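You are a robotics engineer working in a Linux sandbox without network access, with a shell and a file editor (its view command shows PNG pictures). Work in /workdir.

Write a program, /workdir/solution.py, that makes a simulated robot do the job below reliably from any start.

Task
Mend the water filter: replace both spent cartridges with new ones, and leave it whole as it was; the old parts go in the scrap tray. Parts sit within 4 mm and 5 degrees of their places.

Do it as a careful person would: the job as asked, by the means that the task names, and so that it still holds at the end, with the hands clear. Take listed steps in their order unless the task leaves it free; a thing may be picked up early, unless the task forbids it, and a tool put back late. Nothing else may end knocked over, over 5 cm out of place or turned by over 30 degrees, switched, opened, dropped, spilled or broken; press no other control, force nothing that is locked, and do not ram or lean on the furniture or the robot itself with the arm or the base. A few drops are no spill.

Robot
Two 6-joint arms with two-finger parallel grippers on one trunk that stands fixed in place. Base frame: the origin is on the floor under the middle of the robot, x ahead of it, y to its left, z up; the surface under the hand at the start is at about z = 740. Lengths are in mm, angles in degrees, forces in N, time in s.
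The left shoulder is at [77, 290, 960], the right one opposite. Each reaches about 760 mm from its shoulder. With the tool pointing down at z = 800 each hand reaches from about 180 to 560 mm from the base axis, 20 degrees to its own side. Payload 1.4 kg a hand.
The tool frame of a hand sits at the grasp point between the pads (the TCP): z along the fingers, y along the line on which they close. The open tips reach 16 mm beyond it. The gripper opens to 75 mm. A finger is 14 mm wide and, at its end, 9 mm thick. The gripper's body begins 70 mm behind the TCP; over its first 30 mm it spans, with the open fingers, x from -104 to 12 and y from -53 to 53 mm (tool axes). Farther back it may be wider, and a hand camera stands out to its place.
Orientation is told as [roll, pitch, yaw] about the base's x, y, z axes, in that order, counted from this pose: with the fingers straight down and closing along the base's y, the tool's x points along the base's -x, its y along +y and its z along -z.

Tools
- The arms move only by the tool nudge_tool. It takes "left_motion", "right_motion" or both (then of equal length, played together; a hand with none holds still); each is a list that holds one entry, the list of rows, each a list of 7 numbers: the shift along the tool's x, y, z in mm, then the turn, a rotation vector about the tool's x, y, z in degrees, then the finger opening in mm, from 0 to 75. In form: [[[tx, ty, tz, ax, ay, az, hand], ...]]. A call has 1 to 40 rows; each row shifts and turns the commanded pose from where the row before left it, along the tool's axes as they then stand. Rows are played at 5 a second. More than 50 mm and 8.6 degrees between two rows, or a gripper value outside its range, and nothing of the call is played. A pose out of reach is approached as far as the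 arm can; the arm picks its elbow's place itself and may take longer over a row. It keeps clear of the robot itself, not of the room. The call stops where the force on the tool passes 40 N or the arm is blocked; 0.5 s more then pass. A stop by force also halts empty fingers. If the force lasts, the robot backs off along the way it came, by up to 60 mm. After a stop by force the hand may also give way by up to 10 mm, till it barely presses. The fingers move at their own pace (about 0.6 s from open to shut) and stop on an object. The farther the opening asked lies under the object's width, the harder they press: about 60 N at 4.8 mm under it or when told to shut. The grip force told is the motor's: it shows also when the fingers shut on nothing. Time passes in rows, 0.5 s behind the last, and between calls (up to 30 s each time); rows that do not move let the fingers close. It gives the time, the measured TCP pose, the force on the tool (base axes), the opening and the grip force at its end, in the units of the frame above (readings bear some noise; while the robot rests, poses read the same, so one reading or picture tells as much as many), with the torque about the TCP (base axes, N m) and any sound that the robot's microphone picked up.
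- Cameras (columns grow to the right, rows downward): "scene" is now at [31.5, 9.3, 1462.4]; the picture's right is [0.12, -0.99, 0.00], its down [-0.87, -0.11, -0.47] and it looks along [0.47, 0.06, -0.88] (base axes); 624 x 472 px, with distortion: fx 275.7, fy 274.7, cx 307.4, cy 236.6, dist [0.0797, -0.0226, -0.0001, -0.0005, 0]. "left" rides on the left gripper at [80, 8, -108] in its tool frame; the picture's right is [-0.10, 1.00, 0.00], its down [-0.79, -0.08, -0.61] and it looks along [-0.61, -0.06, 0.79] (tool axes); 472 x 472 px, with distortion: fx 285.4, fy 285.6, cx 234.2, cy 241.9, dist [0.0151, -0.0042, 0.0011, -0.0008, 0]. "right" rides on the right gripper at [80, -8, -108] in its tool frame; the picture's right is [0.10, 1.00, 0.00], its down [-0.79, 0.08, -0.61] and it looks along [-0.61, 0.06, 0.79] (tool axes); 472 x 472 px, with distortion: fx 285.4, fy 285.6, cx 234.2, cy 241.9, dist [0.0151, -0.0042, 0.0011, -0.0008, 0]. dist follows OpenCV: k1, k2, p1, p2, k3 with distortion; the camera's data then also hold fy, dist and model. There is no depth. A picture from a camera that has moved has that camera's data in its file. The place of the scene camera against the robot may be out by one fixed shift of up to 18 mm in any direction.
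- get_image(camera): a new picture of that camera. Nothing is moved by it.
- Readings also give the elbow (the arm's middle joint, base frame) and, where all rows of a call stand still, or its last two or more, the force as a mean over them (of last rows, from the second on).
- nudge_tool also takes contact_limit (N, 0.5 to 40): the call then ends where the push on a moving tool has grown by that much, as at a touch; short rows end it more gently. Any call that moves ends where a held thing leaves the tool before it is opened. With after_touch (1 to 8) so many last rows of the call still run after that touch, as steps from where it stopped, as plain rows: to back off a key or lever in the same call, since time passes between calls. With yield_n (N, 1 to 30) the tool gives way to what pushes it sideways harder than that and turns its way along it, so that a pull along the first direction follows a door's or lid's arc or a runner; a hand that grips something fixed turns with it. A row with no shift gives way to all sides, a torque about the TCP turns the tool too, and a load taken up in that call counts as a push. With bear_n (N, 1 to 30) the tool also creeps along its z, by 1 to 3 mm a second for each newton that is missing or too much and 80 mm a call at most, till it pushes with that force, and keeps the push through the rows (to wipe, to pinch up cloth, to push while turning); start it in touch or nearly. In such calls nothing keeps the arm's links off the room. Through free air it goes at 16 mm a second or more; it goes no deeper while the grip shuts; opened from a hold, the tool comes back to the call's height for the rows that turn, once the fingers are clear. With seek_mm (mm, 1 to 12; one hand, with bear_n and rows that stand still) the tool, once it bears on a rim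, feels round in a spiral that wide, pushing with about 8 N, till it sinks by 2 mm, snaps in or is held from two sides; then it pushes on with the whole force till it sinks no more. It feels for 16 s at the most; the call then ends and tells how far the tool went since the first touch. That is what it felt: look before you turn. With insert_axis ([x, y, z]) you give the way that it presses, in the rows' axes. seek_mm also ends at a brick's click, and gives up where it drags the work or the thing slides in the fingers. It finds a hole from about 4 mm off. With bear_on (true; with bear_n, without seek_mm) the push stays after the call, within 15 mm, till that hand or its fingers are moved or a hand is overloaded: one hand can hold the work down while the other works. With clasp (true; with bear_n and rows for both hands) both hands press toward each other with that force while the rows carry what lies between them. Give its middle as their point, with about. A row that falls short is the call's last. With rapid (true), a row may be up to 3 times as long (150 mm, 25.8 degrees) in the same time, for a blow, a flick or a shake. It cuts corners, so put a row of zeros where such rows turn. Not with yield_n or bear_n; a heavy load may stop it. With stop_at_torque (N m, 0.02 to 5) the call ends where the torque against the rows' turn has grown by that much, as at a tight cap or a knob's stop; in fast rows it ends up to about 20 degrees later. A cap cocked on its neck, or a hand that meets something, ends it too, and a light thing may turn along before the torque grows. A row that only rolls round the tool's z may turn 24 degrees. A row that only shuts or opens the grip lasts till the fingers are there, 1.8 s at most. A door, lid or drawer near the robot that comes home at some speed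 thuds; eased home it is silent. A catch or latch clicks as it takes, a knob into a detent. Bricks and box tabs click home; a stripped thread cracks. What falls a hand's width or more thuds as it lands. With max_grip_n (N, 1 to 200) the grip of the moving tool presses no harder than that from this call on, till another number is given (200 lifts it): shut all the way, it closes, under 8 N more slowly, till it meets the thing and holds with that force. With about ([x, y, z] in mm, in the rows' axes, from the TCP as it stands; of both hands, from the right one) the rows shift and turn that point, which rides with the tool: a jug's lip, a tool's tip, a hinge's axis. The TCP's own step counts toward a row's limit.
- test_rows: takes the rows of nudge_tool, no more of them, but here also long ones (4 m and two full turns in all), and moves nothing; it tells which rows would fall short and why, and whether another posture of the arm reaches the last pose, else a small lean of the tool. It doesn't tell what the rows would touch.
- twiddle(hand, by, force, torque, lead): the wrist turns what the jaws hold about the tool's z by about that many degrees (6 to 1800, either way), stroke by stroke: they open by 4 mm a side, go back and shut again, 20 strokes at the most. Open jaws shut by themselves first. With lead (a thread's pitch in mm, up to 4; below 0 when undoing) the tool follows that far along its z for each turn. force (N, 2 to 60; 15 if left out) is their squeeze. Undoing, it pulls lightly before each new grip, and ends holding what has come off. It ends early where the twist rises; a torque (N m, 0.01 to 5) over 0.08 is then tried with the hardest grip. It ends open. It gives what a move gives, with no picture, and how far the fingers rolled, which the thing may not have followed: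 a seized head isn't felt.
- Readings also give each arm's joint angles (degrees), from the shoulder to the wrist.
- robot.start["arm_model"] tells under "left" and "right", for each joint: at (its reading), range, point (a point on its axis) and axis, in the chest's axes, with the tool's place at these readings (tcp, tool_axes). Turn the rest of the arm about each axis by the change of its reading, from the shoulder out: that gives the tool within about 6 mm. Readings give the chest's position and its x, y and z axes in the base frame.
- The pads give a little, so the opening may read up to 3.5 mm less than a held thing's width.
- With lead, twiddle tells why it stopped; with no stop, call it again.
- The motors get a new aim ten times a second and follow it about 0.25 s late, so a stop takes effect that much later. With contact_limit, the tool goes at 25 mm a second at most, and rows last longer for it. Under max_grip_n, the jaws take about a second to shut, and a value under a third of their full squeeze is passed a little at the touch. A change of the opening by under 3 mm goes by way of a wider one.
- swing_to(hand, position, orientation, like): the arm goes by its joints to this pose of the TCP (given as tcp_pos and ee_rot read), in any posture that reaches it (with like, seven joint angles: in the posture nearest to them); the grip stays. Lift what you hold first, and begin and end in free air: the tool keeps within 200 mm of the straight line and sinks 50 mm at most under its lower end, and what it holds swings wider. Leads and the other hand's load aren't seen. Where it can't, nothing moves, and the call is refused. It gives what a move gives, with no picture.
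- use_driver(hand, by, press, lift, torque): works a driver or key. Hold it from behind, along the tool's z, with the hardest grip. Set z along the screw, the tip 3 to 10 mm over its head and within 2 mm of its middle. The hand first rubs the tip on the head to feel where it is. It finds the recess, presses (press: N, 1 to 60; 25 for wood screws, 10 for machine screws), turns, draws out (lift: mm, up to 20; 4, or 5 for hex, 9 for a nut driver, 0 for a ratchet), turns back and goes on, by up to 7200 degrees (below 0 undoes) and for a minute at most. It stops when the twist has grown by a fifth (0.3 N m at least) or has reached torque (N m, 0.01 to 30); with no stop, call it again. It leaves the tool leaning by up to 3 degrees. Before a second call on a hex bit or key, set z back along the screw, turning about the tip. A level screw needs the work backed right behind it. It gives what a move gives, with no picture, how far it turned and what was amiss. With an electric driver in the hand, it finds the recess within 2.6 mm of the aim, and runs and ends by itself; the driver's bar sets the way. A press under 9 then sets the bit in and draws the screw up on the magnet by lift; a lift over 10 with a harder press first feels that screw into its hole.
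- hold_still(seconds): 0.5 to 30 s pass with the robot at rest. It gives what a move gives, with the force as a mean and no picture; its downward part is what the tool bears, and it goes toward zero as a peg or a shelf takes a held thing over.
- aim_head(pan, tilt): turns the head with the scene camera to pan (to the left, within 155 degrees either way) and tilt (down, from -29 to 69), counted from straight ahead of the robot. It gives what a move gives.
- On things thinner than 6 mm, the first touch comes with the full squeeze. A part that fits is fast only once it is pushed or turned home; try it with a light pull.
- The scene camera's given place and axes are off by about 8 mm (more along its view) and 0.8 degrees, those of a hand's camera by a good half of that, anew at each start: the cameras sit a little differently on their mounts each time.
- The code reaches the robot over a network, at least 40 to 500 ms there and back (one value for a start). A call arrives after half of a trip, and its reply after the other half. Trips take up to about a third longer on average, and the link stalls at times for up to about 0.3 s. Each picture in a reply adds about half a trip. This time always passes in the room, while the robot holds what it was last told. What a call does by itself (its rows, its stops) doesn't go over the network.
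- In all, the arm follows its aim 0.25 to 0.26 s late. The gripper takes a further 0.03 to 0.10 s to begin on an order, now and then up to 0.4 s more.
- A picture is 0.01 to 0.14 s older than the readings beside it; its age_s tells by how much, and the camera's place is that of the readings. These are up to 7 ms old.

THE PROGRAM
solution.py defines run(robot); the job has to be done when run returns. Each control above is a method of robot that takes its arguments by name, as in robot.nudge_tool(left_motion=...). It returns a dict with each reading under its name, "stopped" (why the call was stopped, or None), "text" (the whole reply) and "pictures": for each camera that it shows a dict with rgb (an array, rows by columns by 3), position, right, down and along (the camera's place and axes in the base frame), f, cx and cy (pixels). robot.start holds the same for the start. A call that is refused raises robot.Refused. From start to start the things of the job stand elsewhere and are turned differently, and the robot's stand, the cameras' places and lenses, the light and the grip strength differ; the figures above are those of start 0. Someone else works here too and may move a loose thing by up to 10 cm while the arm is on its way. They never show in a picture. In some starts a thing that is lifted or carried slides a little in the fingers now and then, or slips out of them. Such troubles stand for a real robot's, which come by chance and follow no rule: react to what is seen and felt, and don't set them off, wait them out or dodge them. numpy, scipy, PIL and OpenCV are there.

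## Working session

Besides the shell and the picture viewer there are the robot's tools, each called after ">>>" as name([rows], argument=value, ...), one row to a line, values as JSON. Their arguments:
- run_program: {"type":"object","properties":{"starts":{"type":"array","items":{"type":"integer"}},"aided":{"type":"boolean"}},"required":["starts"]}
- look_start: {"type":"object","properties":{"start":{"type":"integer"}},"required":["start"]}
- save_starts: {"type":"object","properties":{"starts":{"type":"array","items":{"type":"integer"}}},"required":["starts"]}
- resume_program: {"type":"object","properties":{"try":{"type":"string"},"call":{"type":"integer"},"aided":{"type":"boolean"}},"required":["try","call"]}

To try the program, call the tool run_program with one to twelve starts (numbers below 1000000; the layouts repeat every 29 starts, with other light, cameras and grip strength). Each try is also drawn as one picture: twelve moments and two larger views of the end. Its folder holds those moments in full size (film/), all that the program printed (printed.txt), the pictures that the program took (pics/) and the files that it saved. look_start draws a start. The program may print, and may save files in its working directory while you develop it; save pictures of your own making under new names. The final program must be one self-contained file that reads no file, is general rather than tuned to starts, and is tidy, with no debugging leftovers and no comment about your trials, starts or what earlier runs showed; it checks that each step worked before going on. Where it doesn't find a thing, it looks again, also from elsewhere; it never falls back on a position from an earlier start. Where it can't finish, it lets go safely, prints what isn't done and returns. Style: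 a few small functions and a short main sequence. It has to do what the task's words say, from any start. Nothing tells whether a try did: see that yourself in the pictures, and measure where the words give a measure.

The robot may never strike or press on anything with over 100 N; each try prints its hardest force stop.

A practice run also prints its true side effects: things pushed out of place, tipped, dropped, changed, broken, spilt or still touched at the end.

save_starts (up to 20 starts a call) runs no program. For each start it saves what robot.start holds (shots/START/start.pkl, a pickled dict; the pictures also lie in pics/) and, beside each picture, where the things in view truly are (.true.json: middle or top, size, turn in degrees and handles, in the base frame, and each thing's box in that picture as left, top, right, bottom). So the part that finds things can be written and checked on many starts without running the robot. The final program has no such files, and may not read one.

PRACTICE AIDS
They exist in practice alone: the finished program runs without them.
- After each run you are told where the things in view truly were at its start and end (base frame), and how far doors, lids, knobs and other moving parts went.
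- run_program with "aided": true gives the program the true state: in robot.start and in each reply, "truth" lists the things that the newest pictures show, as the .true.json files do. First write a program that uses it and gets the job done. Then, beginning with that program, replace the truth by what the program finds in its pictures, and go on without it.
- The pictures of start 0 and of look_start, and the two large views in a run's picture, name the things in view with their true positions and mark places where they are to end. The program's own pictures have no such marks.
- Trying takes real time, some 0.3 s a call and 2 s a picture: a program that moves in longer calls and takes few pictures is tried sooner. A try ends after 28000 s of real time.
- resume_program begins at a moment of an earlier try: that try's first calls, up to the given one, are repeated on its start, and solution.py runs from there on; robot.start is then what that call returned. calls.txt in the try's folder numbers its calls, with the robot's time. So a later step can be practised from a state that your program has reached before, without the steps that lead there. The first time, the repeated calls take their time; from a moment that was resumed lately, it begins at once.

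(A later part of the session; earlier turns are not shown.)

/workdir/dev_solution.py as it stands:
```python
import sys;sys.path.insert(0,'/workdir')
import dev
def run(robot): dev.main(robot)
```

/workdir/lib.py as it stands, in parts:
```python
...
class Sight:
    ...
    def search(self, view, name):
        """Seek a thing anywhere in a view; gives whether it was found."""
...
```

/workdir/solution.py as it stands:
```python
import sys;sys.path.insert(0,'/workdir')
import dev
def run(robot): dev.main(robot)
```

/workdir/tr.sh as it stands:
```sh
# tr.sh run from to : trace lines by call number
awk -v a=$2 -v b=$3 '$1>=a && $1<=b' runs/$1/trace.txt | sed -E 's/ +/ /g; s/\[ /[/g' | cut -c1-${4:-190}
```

>>> run_program(starts=[118,119,120,121,122,123,124,125,126,127,128,129], aided=true)

```text
start 118: the program ran to its end; ended at 576 s after 272 calls; force stops 0; side effects: none; picture: runs/032_start118/film.png
truly, at the start (base frame, mm): water filter middle [377.0, -20.0, 828.0], turned -82.0 degrees; filter hood middle [379.0, 2.0, 839.0], turned -82.0 degrees; fresh cartridge middle [527.0, 249.0, 794.0], turned 38.0 degrees; fresh cartridge middle [487.0, 276.0, 762.0], turned 120.0 degrees; spent cartridge middle [374.0, 39.0, 825.0], turned -82.0 degrees; spent cartridge middle [383.0, -34.0, 825.0], turned -82.0 degrees; filter scrap top [385.0, -240.0, 744.0], turned -90.0 degrees; scrap tray middle [385.0, -240.0, 755.0], turned -90.0 degrees; cartridge holder middle [401.0, 203.0, 751.0], turned -88.0 degrees
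truly, at the end (base frame, mm): water filter middle [377.0, -20.0, 828.0], turned -82.0 degrees; filter hood middle [378.0, 3.0, 839.0], turned -83.0 degrees; fresh cartridge middle [384.0, -35.0, 825.0], turned -29.0 degrees; fresh cartridge middle [374.0, 39.0, 825.0], turned 165.0 degrees; spent cartridge middle [335.0, -238.0, 766.0], turned 180.0 degrees; spent cartridge middle [422.0, -228.0, 766.0], turned 179.0 degrees; filter scrap top [385.0, -240.0, 744.0], turned -90.0 degrees; scrap tray middle [385.0, -240.0, 755.0], turned -90.0 degrees; cartridge holder middle [401.0, 203.0, 751.0], turned -88.0 degrees
truly, parts that move: door lever turns from 0 (shut) to 40 (open) degrees: -0 at the start, -0 to -0 on the way, -0 at the end
157 fresh 2 is not where it was;
calls 273 t 575.6 cpu 112

start 119: the program ran to its end; ended at 563 s after 258 calls; force stops 0; side effects: none; picture: runs/032_start119/film.png
truly, at the start (base frame, mm): water filter middle [437.0, -65.0, 828.0], turned -83.0 degrees; filter hood middle [439.0, -43.0, 839.0], turned -83.0 degrees; fresh cartridge middle [447.0, 122.0, 794.0], turned 78.0 degrees; fresh cartridge middle [653.0, 171.0, 762.0], turned -98.0 degrees; spent cartridge middle [435.0, -7.0, 825.0], turned -83.0 degrees; spent cartridge middle [443.0, -80.0, 825.0], turned -83.0 degrees; filter scrap top [485.0, -290.0, 744.0], turned -90.0 degrees; scrap tray middle [485.0, -290.0, 755.0], turned -90.0 degrees; filter leaflet middle [701.0, -120.0, 873.0], turned -91.0 degrees
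truly, at the end (base frame, mm): water filter middle [437.0, -65.0, 828.0], turned -83.0 degrees; filter hood middle [440.0, -43.0, 839.0], turned -84.0 degrees; fresh cartridge middle [443.0, -80.0, 825.0], turned 55.0 degrees; fresh cartridge middle [435.0, -7.0, 825.0], turned 107.0 degrees; spent cartridge middle [539.0, -326.0, 798.0], turned -120.0 degrees; spent cartridge middle [434.0, -276.0, 766.0], turned 179.0 degrees; filter scrap top [485.0, -289.0, 744.0], turned -90.0 degrees; scrap tray middle [485.0, -289.0, 755.0], turned -90.0 degrees

calls 259 t 562.5 cpu 103

start 120: the program ran to its end; ended at 543 s after 299 calls; force stops 0; side effects: none; picture: runs/032_start120/film.png
truly, at the start (base frame, mm): water filter middle [515.0, 37.0, 828.0], turned -92.0 degrees; filter hood middle [521.0, 58.0, 839.0], turned -92.0 degrees; fresh cartridge middle [412.0, 267.0, 794.0], turned -81.0 degrees; fresh cartridge middle [399.0, 192.0, 794.0], turned -66.0 degrees; spent cartridge middle [522.0, 95.0, 825.0], turned -92.0 degrees; spent cartridge middle [520.0, 21.0, 825.0], turned -92.0 degrees; filter scrap top [485.0, -190.0, 744.0], turned -90.0 degrees; scrap tray middle [485.0, -190.0, 755.0], turned -90.0 degrees; cartridge holder middle [520.0, 250.0, 751.0], turned -90.0 degrees
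truly, at the end (base frame, mm): water filter middle [511.0, 36.0, 828.0], turned -89.0 degrees; filter hood middle [516.0, 58.0, 839.0], turned -91.0 degrees; fresh cartridge middle [516.0, 94.0, 825.0], turned -110.0 degrees; fresh cartridge middle [516.0, 20.0, 825.0], turned -126.0 degrees; spent cartridge middle [477.0, -235.0, 766.0], turned -90.0 degrees; spent cartridge middle [470.0, -190.0, 766.0], turned -88.0 degrees; filter scrap top [485.0, -190.0, 744.0], turned -90.0 degrees; cartridge holder middle [520.0, 250.0, 751.0], turned -90.0 degrees; scrap tray middle [485.0, -190.0, 755.0], turned -90.0 degrees

calls 300 t 542.9 cpu 95

start 121: the program ran to its end; ended at 547 s after 253 calls; force stops 0; side effects: none; picture: runs/032_start121/film.png
truly, at the start (base frame, mm): water filter middle [332.0, -141.0, 828.0], turned -91.0 degrees; filter hood middle [337.0, -119.0, 839.0], turned -91.0 degrees; fresh cartridge middle [448.0, 190.0, 794.0], turned 131.0 degrees; fresh cartridge middle [426.0, 100.0, 802.0], turned -123.0 degrees; spent cartridge middle [338.0, -82.0, 825.0], turned -91.0 degrees; spent cartridge middle [336.0, -156.0, 825.0], turned -91.0 degrees; filter scrap top [385.0, -340.0, 744.0], turned -90.0 degrees; cartridge holder middle [405.0, 79.0, 751.0], turned -57.0 degrees; scrap tray middle [385.0, -340.0, 755.0], turned -90.0 degrees; filter leaflet middle [604.0, -172.0, 873.0], turned -88.0 degrees
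truly, at the end (base frame, mm): water filter middle [332.0, -140.0, 828.0], turned -91.0 degrees; filter hood middle [336.0, -119.0, 839.0], turned -91.0 degrees; fresh cartridge middle [338.0, -83.0, 825.0], turned 86.0 degrees; fresh cartridge middle [336.0, -157.0, 825.0], turned -154.0 degrees; spent cartridge middle [444.0, -341.0, 766.0], turned -179.0 degrees; spent cartridge middle [351.0, -328.0, 766.0], turned 1.0 degrees; filter scrap top [385.0, -340.0, 744.0], turned -90.0 degrees; scrap tray middle [385.0, -340.0, 755.0], turned -90.0 degrees
truly, parts that move: door lever turns from 0 (shut) to 40 (open) degrees: -0 at the start, -0 to -0 on the way, -0 at the end

calls 254 t 546.7 cpu 87

start 122: the program ran to its end; ended at 473 s after 253 calls; force stops 0; side effects: none; picture: runs/032_start122/film.png
truly, at the start (base frame, mm): water filter middle [468.0, -42.0, 828.0], turned -83.0 degrees; filter hood middle [470.0, -20.0, 839.0], turned -83.0 degrees; fresh cartridge middle [360.0, -31.0, 794.0], turned 28.0 degrees; fresh cartridge middle [389.0, 183.0, 794.0], turned -72.0 degrees; spent cartridge middle [466.0, 17.0, 825.0], turned -83.0 degrees; spent cartridge middle [474.0, -57.0, 825.0], turned -83.0 degrees; filter scrap top [435.0, -240.0, 744.0], turned -90.0 degrees; scrap tray middle [435.0, -240.0, 755.0], turned -90.0 degrees; cartridge holder middle [470.0, 200.0, 751.0], turned -90.0 degrees; filter leaflet middle [669.0, -89.0, 873.0], turned -89.0 degrees
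truly, at the end (base frame, mm): water filter middle [468.0, -42.0, 828.0], turned -83.0 degrees; filter hood middle [470.0, -21.0, 839.0], turned -84.0 degrees; fresh cartridge middle [466.0, 16.0, 825.0], turned 35.0 degrees; fresh cartridge middle [474.0, -57.0, 825.0], turned -80.0 degrees; spent cartridge middle [484.0, -238.0, 766.0], turned 178.0 degrees; spent cartridge middle [386.0, -226.0, 766.0], turned 179.0 degrees; filter scrap top [435.0, -239.0, 744.0], turned -90.0 degrees; scrap tray middle [435.0, -239.0, 755.0], turned -90.0 degrees; cartridge holder middle [470.0, 200.0, 751.0], turned -90.0 degrees

calls 254 t 473.2 cpu 87

start 123: the program ran to its end; ended at 535 s after 256 calls; force stops 0; side effects: none; picture: runs/032_start123/film.png
truly, at the start (base frame, mm): water filter middle [408.0, 10.0, 828.0], turned -98.0 degrees; filter hood middle [415.0, 30.0, 839.0], turned -98.0 degrees; fresh cartridge middle [385.0, 236.0, 794.0], turned 73.0 degrees; fresh cartridge middle [518.0, 58.0, 794.0], turned 3.0 degrees; spent cartridge middle [421.0, 67.0, 825.0], turned -98.0 degrees; spent cartridge middle [410.0, -6.0, 825.0], turned -98.0 degrees; cartridge holder middle [470.0, 250.0, 751.0], turned -90.0 degrees; scrap tray middle [435.0, -190.0, 755.0], turned -90.0 degrees; filter leaflet middle [663.0, 32.0, 873.0], turned -90.0 degrees
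truly, at the end (base frame, mm): water filter middle [408.0, 10.0, 828.0], turned -98.0 degrees; filter hood middle [415.0, 32.0, 839.0], turned -98.0 degrees; fresh cartridge middle [411.0, -7.0, 825.0], turned -24.0 degrees; fresh cartridge middle [421.0, 66.0, 825.0], turned -19.0 degrees; spent cartridge middle [447.0, -182.0, 766.0], turned 180.0 degrees; spent cartridge middle [402.0, -178.0, 766.0], turned 1.0 degrees; filter scrap top [435.0, -190.0, 744.0], turned -90.0 degrees; cartridge holder middle [470.0, 250.0, 751.0], turned -90.0 degrees; scrap tray middle [435.0, -190.0, 755.0], turned -90.0 degrees
20 filter is not where it was;
calls 257 t 535.0 cpu 87

start 124: the program ran to its end; ended at 576 s after 266 calls; force stops 0; side effects: none; picture: runs/032_start124/film.png
truly, at the start (base frame, mm): water filter middle [443.0, 86.0, 828.0], turned -97.0 degrees; filter hood middle [450.0, 106.0, 839.0], turned -97.0 degrees; fresh cartridge middle [431.0, 300.0, 794.0], turned -91.0 degrees; fresh cartridge middle [543.0, -17.0, 794.0], turned 180.0 degrees; spent cartridge middle [454.0, 143.0, 825.0], turned -97.0 degrees; spent cartridge middle [445.0, 70.0, 825.0], turned -97.0 degrees; filter scrap top [485.0, -140.0, 744.0], turned -90.0 degrees; scrap tray middle [485.0, -140.0, 755.0], turned -90.0 degrees; cartridge holder middle [520.0, 300.0, 751.0], turned -90.0 degrees
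truly, at the end (base frame, mm): water filter middle [443.0, 86.0, 828.0], turned -97.0 degrees; filter hood middle [450.0, 106.0, 839.0], turned -97.0 degrees; fresh cartridge middle [454.0, 143.0, 825.0], turned -127.0 degrees; fresh cartridge middle [446.0, 69.0, 825.0], turned -171.0 degrees; spent cartridge middle [539.0, -126.0, 766.0], turned 179.0 degrees; spent cartridge middle [431.0, -125.0, 766.0], turned 179.0 degrees; filter scrap top [485.0, -138.0, 744.0], turned -90.0 degrees; cartridge holder middle [520.0, 300.0, 751.0], turned -90.0 degrees

calls 267 t 576.0 cpu 102

start 125: the program ran to its end; ended at 567 s after 280 calls; force stops 0; side effects: none; picture: runs/032_start125/film.png
truly, at the start (base frame, mm): water filter middle [447.0, -35.0, 828.0], turned -87.0 degrees; filter hood middle [450.0, -14.0, 839.0], turned -87.0 degrees; fresh cartridge middle [385.0, 252.0, 794.0], turned 60.0 degrees; fresh cartridge middle [382.0, 172.0, 794.0], turned 141.0 degrees; spent cartridge middle [448.0, 23.0, 825.0], turned -87.0 degrees; spent cartridge middle [452.0, -51.0, 825.0], turned -87.0 degrees; filter scrap top [435.0, -240.0, 744.0], turned -90.0 degrees; scrap tray middle [435.0, -240.0, 755.0], turned -90.0 degrees; cartridge holder middle [470.0, 200.0, 751.0], turned -90.0 degrees; filter leaflet middle [649.0, 31.0, 873.0], turned -88.0 degrees
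truly, at the end (base frame, mm): water filter middle [447.0, -35.0, 828.0], turned -87.0 degrees; filter hood middle [449.0, -13.0, 839.0], turned -87.0 degrees; fresh cartridge middle [452.0, -51.0, 825.0], turned 43.0 degrees; fresh cartridge middle [448.0, 23.0, 825.0], turned 145.0 degrees; spent cartridge middle [480.0, -234.0, 766.0], turned -180.0 degrees; spent cartridge middle [385.0, -227.0, 766.0], turned 180.0 degrees; filter scrap top [435.0, -240.0, 744.0], turned -90.0 degrees; scrap tray middle [435.0, -240.0, 755.0], turned -90.0 degrees; cartridge holder middle [470.0, 200.0, 751.0], turned -90.0 degrees
228 the right arm was stopped;
calls 281 t 566.7 cpu 91

start 126: the program ran to its end; ended at 521 s after 245 calls; force stops 0; side effects: none; picture: runs/032_start126/film.png
truly, at the start (base frame, mm): water filter middle [392.0, -17.0, 828.0], turned -67.0 degrees; filter hood middle [388.0, 4.0, 839.0], turned -67.0 degrees; fresh cartridge middle [319.0, 255.0, 794.0], turned 171.0 degrees; fresh cartridge middle [302.0, 154.0, 794.0], turned 13.0 degrees; spent cartridge middle [373.0, 38.0, 825.0], turned -67.0 degrees; spent cartridge middle [402.0, -30.0, 825.0], turned -67.0 degrees; filter scrap top [385.0, -240.0, 744.0], turned -90.0 degrees; scrap tray middle [385.0, -240.0, 755.0], turned -90.0 degrees; cartridge holder middle [420.0, 200.0, 751.0], turned -90.0 degrees; filter leaflet middle [601.0, -16.0, 873.0], turned -90.0 degrees
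truly, at the end (base frame, mm): water filter middle [392.0, -17.0, 828.0], turned -67.0 degrees; filter hood middle [389.0, 3.0, 839.0], turned -67.0 degrees; fresh cartridge middle [403.0, -30.0, 825.0], turned 45.0 degrees; fresh cartridge middle [373.0, 37.0, 825.0], turned -38.0 degrees; spent cartridge middle [335.0, -225.0, 766.0], turned 178.0 degrees; spent cartridge middle [433.0, -227.0, 766.0], turned 178.0 degrees; filter scrap top [385.0, -238.0, 744.0], turned -91.0 degrees; scrap tray middle [385.0, -238.0, 755.0], turned -91.0 degrees; cartridge holder middle [420.0, 200.0, 751.0], turned -90.0 degrees

calls 246 t 520.5 cpu 82

start 127: the program ran to its end; ended at 595 s after 265 calls; force stops 0; side effects: none; picture: runs/032_start127/film.png
truly, at the start (base frame, mm): water filter middle [479.0, -77.0, 828.0], turned -87.0 degrees; filter hood middle [483.0, -55.0, 839.0], turned -87.0 degrees; fresh cartridge middle [399.0, 75.0, 794.0], turned 133.0 degrees; fresh cartridge middle [368.0, 200.0, 794.0], turned 77.0 degrees; spent cartridge middle [481.0, -19.0, 825.0], turned -87.0 degrees; spent cartridge middle [485.0, -92.0, 825.0], turned -87.0 degrees; filter scrap top [435.0, -290.0, 744.0], turned -90.0 degrees; cartridge holder middle [470.0, 150.0, 751.0], turned -90.0 degrees; scrap tray middle [435.0, -290.0, 755.0], turned -90.0 degrees; filter leaflet middle [655.0, -170.0, 873.0], turned -89.0 degrees
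truly, at the end (base frame, mm): water filter middle [479.0, -77.0, 828.0], turned -87.0 degrees; filter hood middle [483.0, -56.0, 839.0], turned -88.0 degrees; fresh cartridge middle [481.0, -19.0, 825.0], turned 120.0 degrees; fresh cartridge middle [485.0, -92.0, 825.0], turned 5.0 degrees; spent cartridge middle [479.0, -285.0, 766.0], turned 179.0 degrees; spent cartridge middle [390.0, -277.0, 766.0], turned 180.0 degrees; filter scrap top [435.0, -290.0, 744.0], turned -90.0 degrees; scrap tray middle [435.0, -290.0, 755.0], turned -90.0 degrees

calls 266 t 594.7 cpu 79

start 128: the program ran to its end; ended at 516 s after 264 calls; force stops 0; side effects: none; picture: runs/032_start128/film.png
truly, at the start (base frame, mm): water filter middle [459.0, 20.0, 828.0], turned -90.0 degrees; filter hood middle [463.0, 41.0, 839.0], turned -90.0 degrees; fresh cartridge middle [428.0, 205.0, 794.0], turned 35.0 degrees; fresh cartridge middle [566.0, -13.0, 794.0], turned -37.0 degrees; spent cartridge middle [463.0, 78.0, 825.0], turned -90.0 degrees; spent cartridge middle [464.0, 4.0, 825.0], turned -90.0 degrees; filter scrap top [485.0, -190.0, 744.0], turned -90.0 degrees; scrap tray middle [485.0, -190.0, 755.0], turned -90.0 degrees; cartridge holder middle [520.0, 250.0, 751.0], turned -90.0 degrees
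truly, at the end (base frame, mm): water filter middle [459.0, 20.0, 828.0], turned -90.0 degrees; filter hood middle [465.0, 43.0, 839.0], turned -90.0 degrees; fresh cartridge middle [463.0, 78.0, 825.0], turned 5.0 degrees; fresh cartridge middle [464.0, 4.0, 825.0], turned -52.0 degrees; spent cartridge middle [541.0, -198.0, 766.0], turned -180.0 degrees; spent cartridge middle [430.0, -177.0, 766.0], turned 180.0 degrees; filter scrap top [485.0, -190.0, 744.0], turned -90.0 degrees; cartridge holder middle [520.0, 250.0, 751.0], turned -90.0 degrees; scrap tray middle [485.0, -190.0, 755.0], turned -90.0 degrees
215 the right arm was stopped;
calls 265 t 515.9 cpu 90

start 129: the program ran to its end; ended at 542 s after 271 calls; force stops 0; side effects: none; picture: runs/032_start129/film.png
truly, at the start (base frame, mm): water filter middle [432.0, -50.0, 828.0], turned -86.0 degrees; filter hood middle [436.0, -28.0, 839.0], turned -86.0 degrees; fresh cartridge middle [385.0, 206.0, 794.0], turned -62.0 degrees; fresh cartridge middle [393.0, 110.0, 794.0], turned 9.0 degrees; spent cartridge middle [433.0, 9.0, 825.0], turned -86.0 degrees; spent cartridge middle [438.0, -65.0, 825.0], turned -86.0 degrees; filter scrap top [435.0, -290.0, 744.0], turned -90.0 degrees; cartridge holder middle [470.0, 150.0, 751.0], turned -90.0 degrees; scrap tray middle [435.0, -290.0, 755.0], turned -90.0 degrees; filter leaflet middle [668.0, -86.0, 873.0], turned -90.0 degrees
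truly, at the end (base frame, mm): water filter middle [432.0, -50.0, 828.0], turned -86.0 degrees; filter hood middle [436.0, -27.0, 839.0], turned -87.0 degrees; fresh cartridge middle [437.0, -65.0, 825.0], turned -58.0 degrees; fresh cartridge middle [433.0, 9.0, 825.0], turned -2.0 degrees; spent cartridge middle [484.0, -292.0, 766.0], turned 179.0 degrees; spent cartridge middle [380.0, -277.0, 766.0], turned 180.0 degrees; filter scrap top [435.0, -290.0, 744.0], turned -90.0 degrees; scrap tray middle [435.0, -290.0, 755.0], turned -90.0 degrees; cartridge holder middle [470.0, 150.0, 751.0], turned -90.0 degrees

calls 272 t 541.8 cpu 86
```

```bash
cd /workdir; cat fin.py | head -20; python3 fin.py 032 | cut -c1-150; sh tr.sh 032_start125 226 246 | grep -v "=settle\|=move\|=push" | cut -c1-150; echo; sh tr.sh 032_start128 213 226 | grep -v "=settle\|=move\|=push" | cut -c1-150
```

```text
"""final offsets from the truth in aided runs"""
import pickle,sys,glob,numpy as np,os
def R(a): a=np.radians(a);return np.array([[np.cos(a),-np.sin(a)],[np.sin(a),np.cos(a)]])
for d in sorted(sum([glob.glob('runs/%s*'%a) for a in sys.argv[1:]],[])):
    if not os.path.exists(d+'/log.pkl'): continue
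    L=pickle.load(open(d+'/log.pkl','rb'));T=[r['truth'] for n,k,r in L if 'truth' in r]
    if not T: continue
    def get(T,n): return [t for t in T if t['name']==n]
    t0=next(t for t in T if get(t,'water filter') and get(t,'filter hood') and len(get(t,'spent cartridge'))==2)
    t1=next((t for t in T[::-1] if get(t,'water filter') and get(t,'filter hood') and len(get(t,'fresh cartridge'))==2),None)
    def rel(T,t): f=get(T,'water filter')[0];return np.r_[R(-f['yaw'])@(np.array(t['centre'])-f['centre'])[:2],t['centre'][2]]
    out=[]
    for t in get(t1,'fresh cartridge'): out.append('%.1f/%d'%(min(np.linalg.norm(rel(t1,t)-rel(t0,s)) for s in get(t0,'spent cartridge')),t['tilt']))
    h=get(t1,'filter hood')[0];out.append('hood %.1f/%d/%d'%(np.linalg.norm(rel(t1,h)-rel(t0,get(t0,'filter hood')[0])),h['yaw']-get(t1,'water filter')[0]['yaw'],h['tilt']))
    f0,f1=get(t0,'water filter')[0],get(t1,'water filter')[0]
    out.append('filter %.0f/%d'%(np.linalg.norm(np.subtract(f0['centre'],f1['centre'])),f1['yaw']-f0['yaw']))
    print(d[5:],*out)
032_start118 1.4/1 0.0/0 hood 1.4/-1/0 filter 0/0
032_start119 0.0/0 0.0/0 hood 1.0/-1/0 filter 0/0
032_start120 1.1/1 0.9/0 hood 0.7/-2/0 filter 4/3
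032_start121 2.0/0 2.0/1 hood 1.4/0/0 filter 1/0
032_start122 1.0/1 0.0/1 hood 1.0/-1/0 filter 0/0
032_start123 1.4/1 1.0/1 hood 2.0/0/0 filter 0/0
032_start124 0.0/1 1.4/1 hood 0.0/0/0 filter 0/0
032_start125 0.0/1 0.0/0 hood 1.4/0/0 filter 0/0
032_start126 1.0/1 1.0/1 hood 1.4/0/0 filter 0/0
032_start127 0.0/0 0.0/0 hood 1.0/-1/0 filter 0/0
032_start128 0.0/0 0.0/0 hood 2.8/0/0 filter 0/0
032_start129 1.0/1 0.0/1 hood 1.0/-1/0 filter 0/0
226 469 =look right fir hod[in hand [0.5 -2.2 154.3] l0] let ERR 
227 469 =look left fir hod[in hand [0.1 -2.4 154. ] l0] try let ERR 
228 473 !! stopped in row 4 (right hand): the held thing left the tool; the commanded pose is now the measured one thud 
228 473 TROUBLE the right arm was stopped
228 473 recover 
229 474 =jaws 0 F[-4 -3 -2] w0.0
230 477 =jaws 75 F[-1 1 0] w74.7
230 477 put_on_hood 
231 481 =travel (250,420,1040 t10 h30) l miss [-1. 2.8 -3.1] [-0.5 1.2 -0. ] F[3 1 -1] w55.7
232 484 =travel (381,-61,970 t25 h37) r miss [-0.3 -2.4 1.4] [-0.2 1.2 0.2] F[0 0 0] w74.7
233 484 =look right fir sp2 hod(2,-1,-3|0) hor ERR 
233 484 pick hood
233 484 grasp right hood (451,-7,908 t41 h3) grip (-0,-4,140 t40 h90)
234 487 =jaws 75 F[0 1 0] w74.7
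235 489 =travel (399,-10,968 t41 h3) r miss [-0.3 1. -2. ] [-0.1 1.4 -0.8] F[-1 -1 -1] w74.7
237 491 =look right fir hod let hor ERR 
242 498 =look right fir hod let hor ERR 
246 506 =jaws 0 F[1 1 0] w59.2

213 425 =jaws 0 F[1 0 0] w58.8
215 430 !! stopped in row 7 (right hand): the held thing left the tool; the commanded pose is now the measured one None 
215 430 TROUBLE the right arm was stopped
215 430 recover 
216 431 =jaws 0 F[0 0 1] w0.0
217 433 =jaws 75 F[0 0 0] w75.0
217 433 put_on_hood 
218 436 =travel (442,-517,873 t40 h-30) r miss [1.6 0.3 1.9] [-0.2 -0.3 -0.2] F[-2 1 -1] w75.0
219 436 =look right hod(6,37,-3|4) ERR 
219 436 pick hood
219 436 grasp right hood (537,-533,879 t50 h-7) grip (-0,-5,139 t50 h90)
220 438 =jaws 75 F[-2 -1 -1] w75.0
221 441 =travel (476,-525,930 t50 h-7) r miss [0.3 0.5 3.1] [0.4 -0.5 0.2] F[0 1 -1] w75.0
223 442 =look right hod ERR 
225 444 =look right hod ERR 
```

```bash
cd /workdir && cat > slid.py <<'E'
import re,glob,sys
for f in sorted(sum([glob.glob('runs/%s*/trace.txt'%a) for a in sys.argv[1:]],[])):
    cur=None
    def flush(end):
        global cur
        if cur and (end=='FELL' or cur['z'] and max(cur['z'])-min(cur['z']+[cur['z0']])>3.5): print(f[5:-10],cur['n'],cur['g'],'%.0f:'%cur['z0'],' '.join('%.0f'%z for z in cur['z'][:8]),end)
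        cur=None
    for l in open(f):
        m=re.search(r'grasp \w+ (\w+).* grip \((-?\d+),(-?\d+),(-?\d+) (t\d+ h-?\d+)',l)
        if m: flush('');cur={'n':m[1],'g':m[5],'z0':float(m[4]),'z':[]}
        m=re.search(r'=look .*in hand \[\s*(\S+)\s+(\S+)\s+(\S+?)\s*\]',l)
        if m and cur: cur['z'].append(float(m[3]))
        if 'left the tool' in l: flush('FELL')
        if ' release ' in l: flush('')
E
python3 slid.py 02 03 | awk '$2=="hood"' | cut -c1-110; echo; python3 slid.py 02 03 | awk '$2!="hood" && $NF=="FELL"' | cut -c1-100; python3 slid.py 02 03 | awk '$2!="hood"' | wc -l; ls -d runs/02[0-8]* runs/03* | wc -l
```

```text
020_start45 hood t40 h90 140: 142 FELL
020_start48 hood t40 h180 140: 141 FELL
020_start48 hood t50 h90 139: 140 151 152 151 152 151 151 151 
020_start49 hood t30 h90 141:  FELL
020_start54 hood t30 h90 141: 140 150 150 150 151 150 150 150 
021_start31 hood t30 h90 141: 142 142 141 142 141 142 141 144 
021_start36 hood t50 h90 139: 146 146 149 
021_start37 hood t60 h90 138: 141 141 147 147 
021_start37 hood t60 h90 138: 139 139 139 139 139 139 139 141 
021_start45 hood t40 h90 140: 141 146 146 146 145 146 146 146 
021_start47 hood t30 h90 141: 141 154 153 154 154 154 154 154 
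021_start51 hood t60 h90 138: 145 146 146 
021_start52 hood t50 h90 139: 147 154 155 
021_start55 hood t40 h90 140:  FELL
023_start70 hood t50 h90 139: 141 144 144 144 144 144 144 144 
024_start74 hood t40 h90 140:  FELL
024_start77 hood t50 h90 139: 142 143 143 
024_start77 hood t50 h90 139: 142 142 142 142 142 142 143 142 
025_start45 hood t40 h90 140: 140 142 149 
025_start45 hood t40 h90 140: 140 143 143 144 143 143 144 144 
025_start55 hood t40 h90 140: 142 150 151 
025_start55 hood t40 h90 140:  FELL
025_start55 hood t40 h90 140: 141 145 146 145 146 145 146 145 
025_start90 hood t30 h90 141: 142 150 150 
025_start92 hood t30 h90 141: 143 149 148 149 148 149 149 148 
026_start105 hood t30 h90 141: 143 148 148 
026_start105 hood t30 h90 141: 141 144 144 145 145 145 145 145 
026_start94 hood t50 h90 139: 139 146 146 146 146 145 
026_start97 hood t30 h90 141: 141 144 145 
026_start97 hood t30 h90 141: 140 144 144 144 144 144 144 143 
028_start107 hood t30 h90 141: 142 142 143 142 143 145 146 145 
031_start45 hood t30 h90 141: 142 147 147 148 147 148 148 148 
032_start123 hood t40 h180 140: 140 146 147 147 147 146 147 147 
032_start125 hood t40 h90 140: 148 148 148 
032_start125 hood t40 h90 140: 142 154 154 154 154 FELL
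032_start126 hood t30 h90 141: 141 148 148 153 153 153 153 153 
032_start128 hood t50 h90 139: 141 147 147 
032_start128 hood t50 h90 139:  FELL

021_start55 spent t45 h0 -15:  FELL
025_start89 fresh t35 h0 -15:  FELL
026_start104 fresh t35 h0 -15:  FELL
40
101
```

```bash
cd /workdir && python3 slid.py 02 03 | python3 -c "
import sys,numpy as np
J={'hood':[],'c':[]};F={'hood':0,'c':0};runs={}
for l in sys.stdin:
    a,b=l.split(':');t=a.split();k='hood' if t[1]=='hood' else 'c'
    z=[float(t[-1])]+[float(x) for x in b.split() if x!='FELL'];F[k]+='FELL' in b
    d=[int(abs(x)) for x in np.diff(z) if abs(x)>=4];J[k]+=d
    runs.setdefault(t[0],[]).append(t[1][0]+','.join(map(str,d))+('F' if 'FELL' in b else ''))
for k in J: print(k,sorted(J[k]),'fell',F[k])
print('; '.join(r[1:3]+'_'+r.split('start')[1]+' '+' '.join(v) for r,v in runs.items()))
"
```

```text
hood [4, 4, 5, 5, 5, 5, 6, 6, 6, 6, 7, 7, 7, 7, 7, 7, 8, 8, 8, 8, 10, 11, 12, 13] fell 8
c [4, 5, 5, 6, 8, 8, 9, 15, 17, 20, 22, 25, 25, 33, 33, 34, 34, 35, 37, 37, 37, 37, 37, 38, 38, 38, 38, 38, 38, 38, 39, 39, 39, 39, 39, 39, 39, 39, 39, 40, 40, 40, 40, 40, 41, 41, 41, 46, 47, 47, 49] fell 3
20_41 s5; 20_43 f; 20_45 hF; 20_48 hF h11; 20_49 hF s; 20_50 f39,41; 20_53 s15; 20_54 s9,8 h10; 21_30 f41,40 f22; 21_31 f38,46 h; 21_32 f39,39; 21_36 h7; 21_37 h6 h; 21_45 h5; 21_47 f37,47 h13; 21_51 h7; 21_52 h8,7; 21_55 hF sF s38,38; 23_58 f33,34; 23_59 f40,39; 23_60 f38,49; 23_61 f38,37; 23_68 s5 f6; 23_70 h; 24_74 hF; 24_76 f39,47; 24_77 h h; 24_79 f39,37; 25_45 h7 f25 h; 25_55 h8 hF h4; 25_84 f20; 25_87 f33,34; 25_88 f40,39; 25_89 fF f f39,38; 25_90 h8 f17 f40,37; 25_92 h6; 26_102 s f8; 26_104 fF; 26_105 h5 f38,35 h; 26_94 h7; 26_97 h s h4; 26_98 f; 28_107 h; 31_45 h5; 32_118 f39,37; 32_119 f41,40; 32_123 f4 h6; 32_125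 h8 f25 h12F; 32_126 h7,5; 32_128 h6 hF
```

```bash
cd /workdir && sh tr.sh 032_start118 152 163 | grep -v "=settle\|=move\|=push\|=jaws" | cut -c1-140; echo; sh tr.sh 032_start123 16 24 | grep -v "=settle\|=move\|=push\|=jaws" | cut -c1-150; cp dev_solution.py solution.py
```

```text
152 332 =look right let fr1 ERR 
152 332 mount fresh 1 [array([1.9, 0.7, 0.8]), array([74.9, 0.7, 0.8])]
152 332 install 
152 332 pick fresh 2
153 340 =travel (250,-420,1040 t10 h-30) r miss [4.1 0. 0.5] [-0.2 0.4 0. ] F[0 1 -1] w55.9
153 340 grasp left fresh 2 (482,268,764 t20 h35) grip (-3,0,-53 t110 h0)
155 347 =travel (459,253,840 t20 h35) l miss [-2.2 -1.5 0.7] [-0.1 0.4 0.2] F[-2 1 0] w61.7
157 348 =look left hor DOUBT {'fresh 2'} ERR 
157 348 TROUBLE fresh 2 is not where it was
157 348 recover 
157 348 install 
158 352 =travel (456,296,915 t25 h-1) l miss [0.2 -3.2 1. ] [0.1 -0.6 -0.6] F[-2 1 -1] w61.7
159 352 =look left let fr2(35,-27,1|5) ERR fresh2(-1,0,2|3)
159 352 pick fresh 2
159 352 grasp left fresh 2 (514,245,767 t32 h25) grip (-2,0,-54 t125 h0)
161 359 =travel (475,227,834 t32 h25) l miss [-4.8 -2. -2.5] [0.3 0.8 0.6] F[-1 1 -1] w61.7
163 361 =look left fr2 ERR 

 16 54 =look right try ERR 
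 16 54 take_off_hood 
 16 54 pick hood
 16 54 grasp right hood (413,29,910 t40 h83) grip (4,-0,140 t40 h180)
 18 63 =travel (406,-22,971 t40 h83) r miss [-1.3 -0.9 -2.6] [-0.2 0.7 0.2] F[0 1 0] w31.9
 20 64 =look right fr1 fr2 hor ERR holder(-1,-6,0|-0)
 20 64 TROUBLE filter is not where it was
 20 64 recover 
 20 64 take_off_hood 
 20 64 pick hood
 20 64 grasp right hood (413,29,910 t40 h82) grip (4,-0,140 t40 h180)
 22 72 =travel (406,-22,971 t40 h82) r miss [0.1 0.9 -1.6] [0.1 0.5 0.2] F[0 0 0] w31.9
 24 73 =look right fir fr1 fr2 hor ERR holder(-1,-5,0|-0)
```

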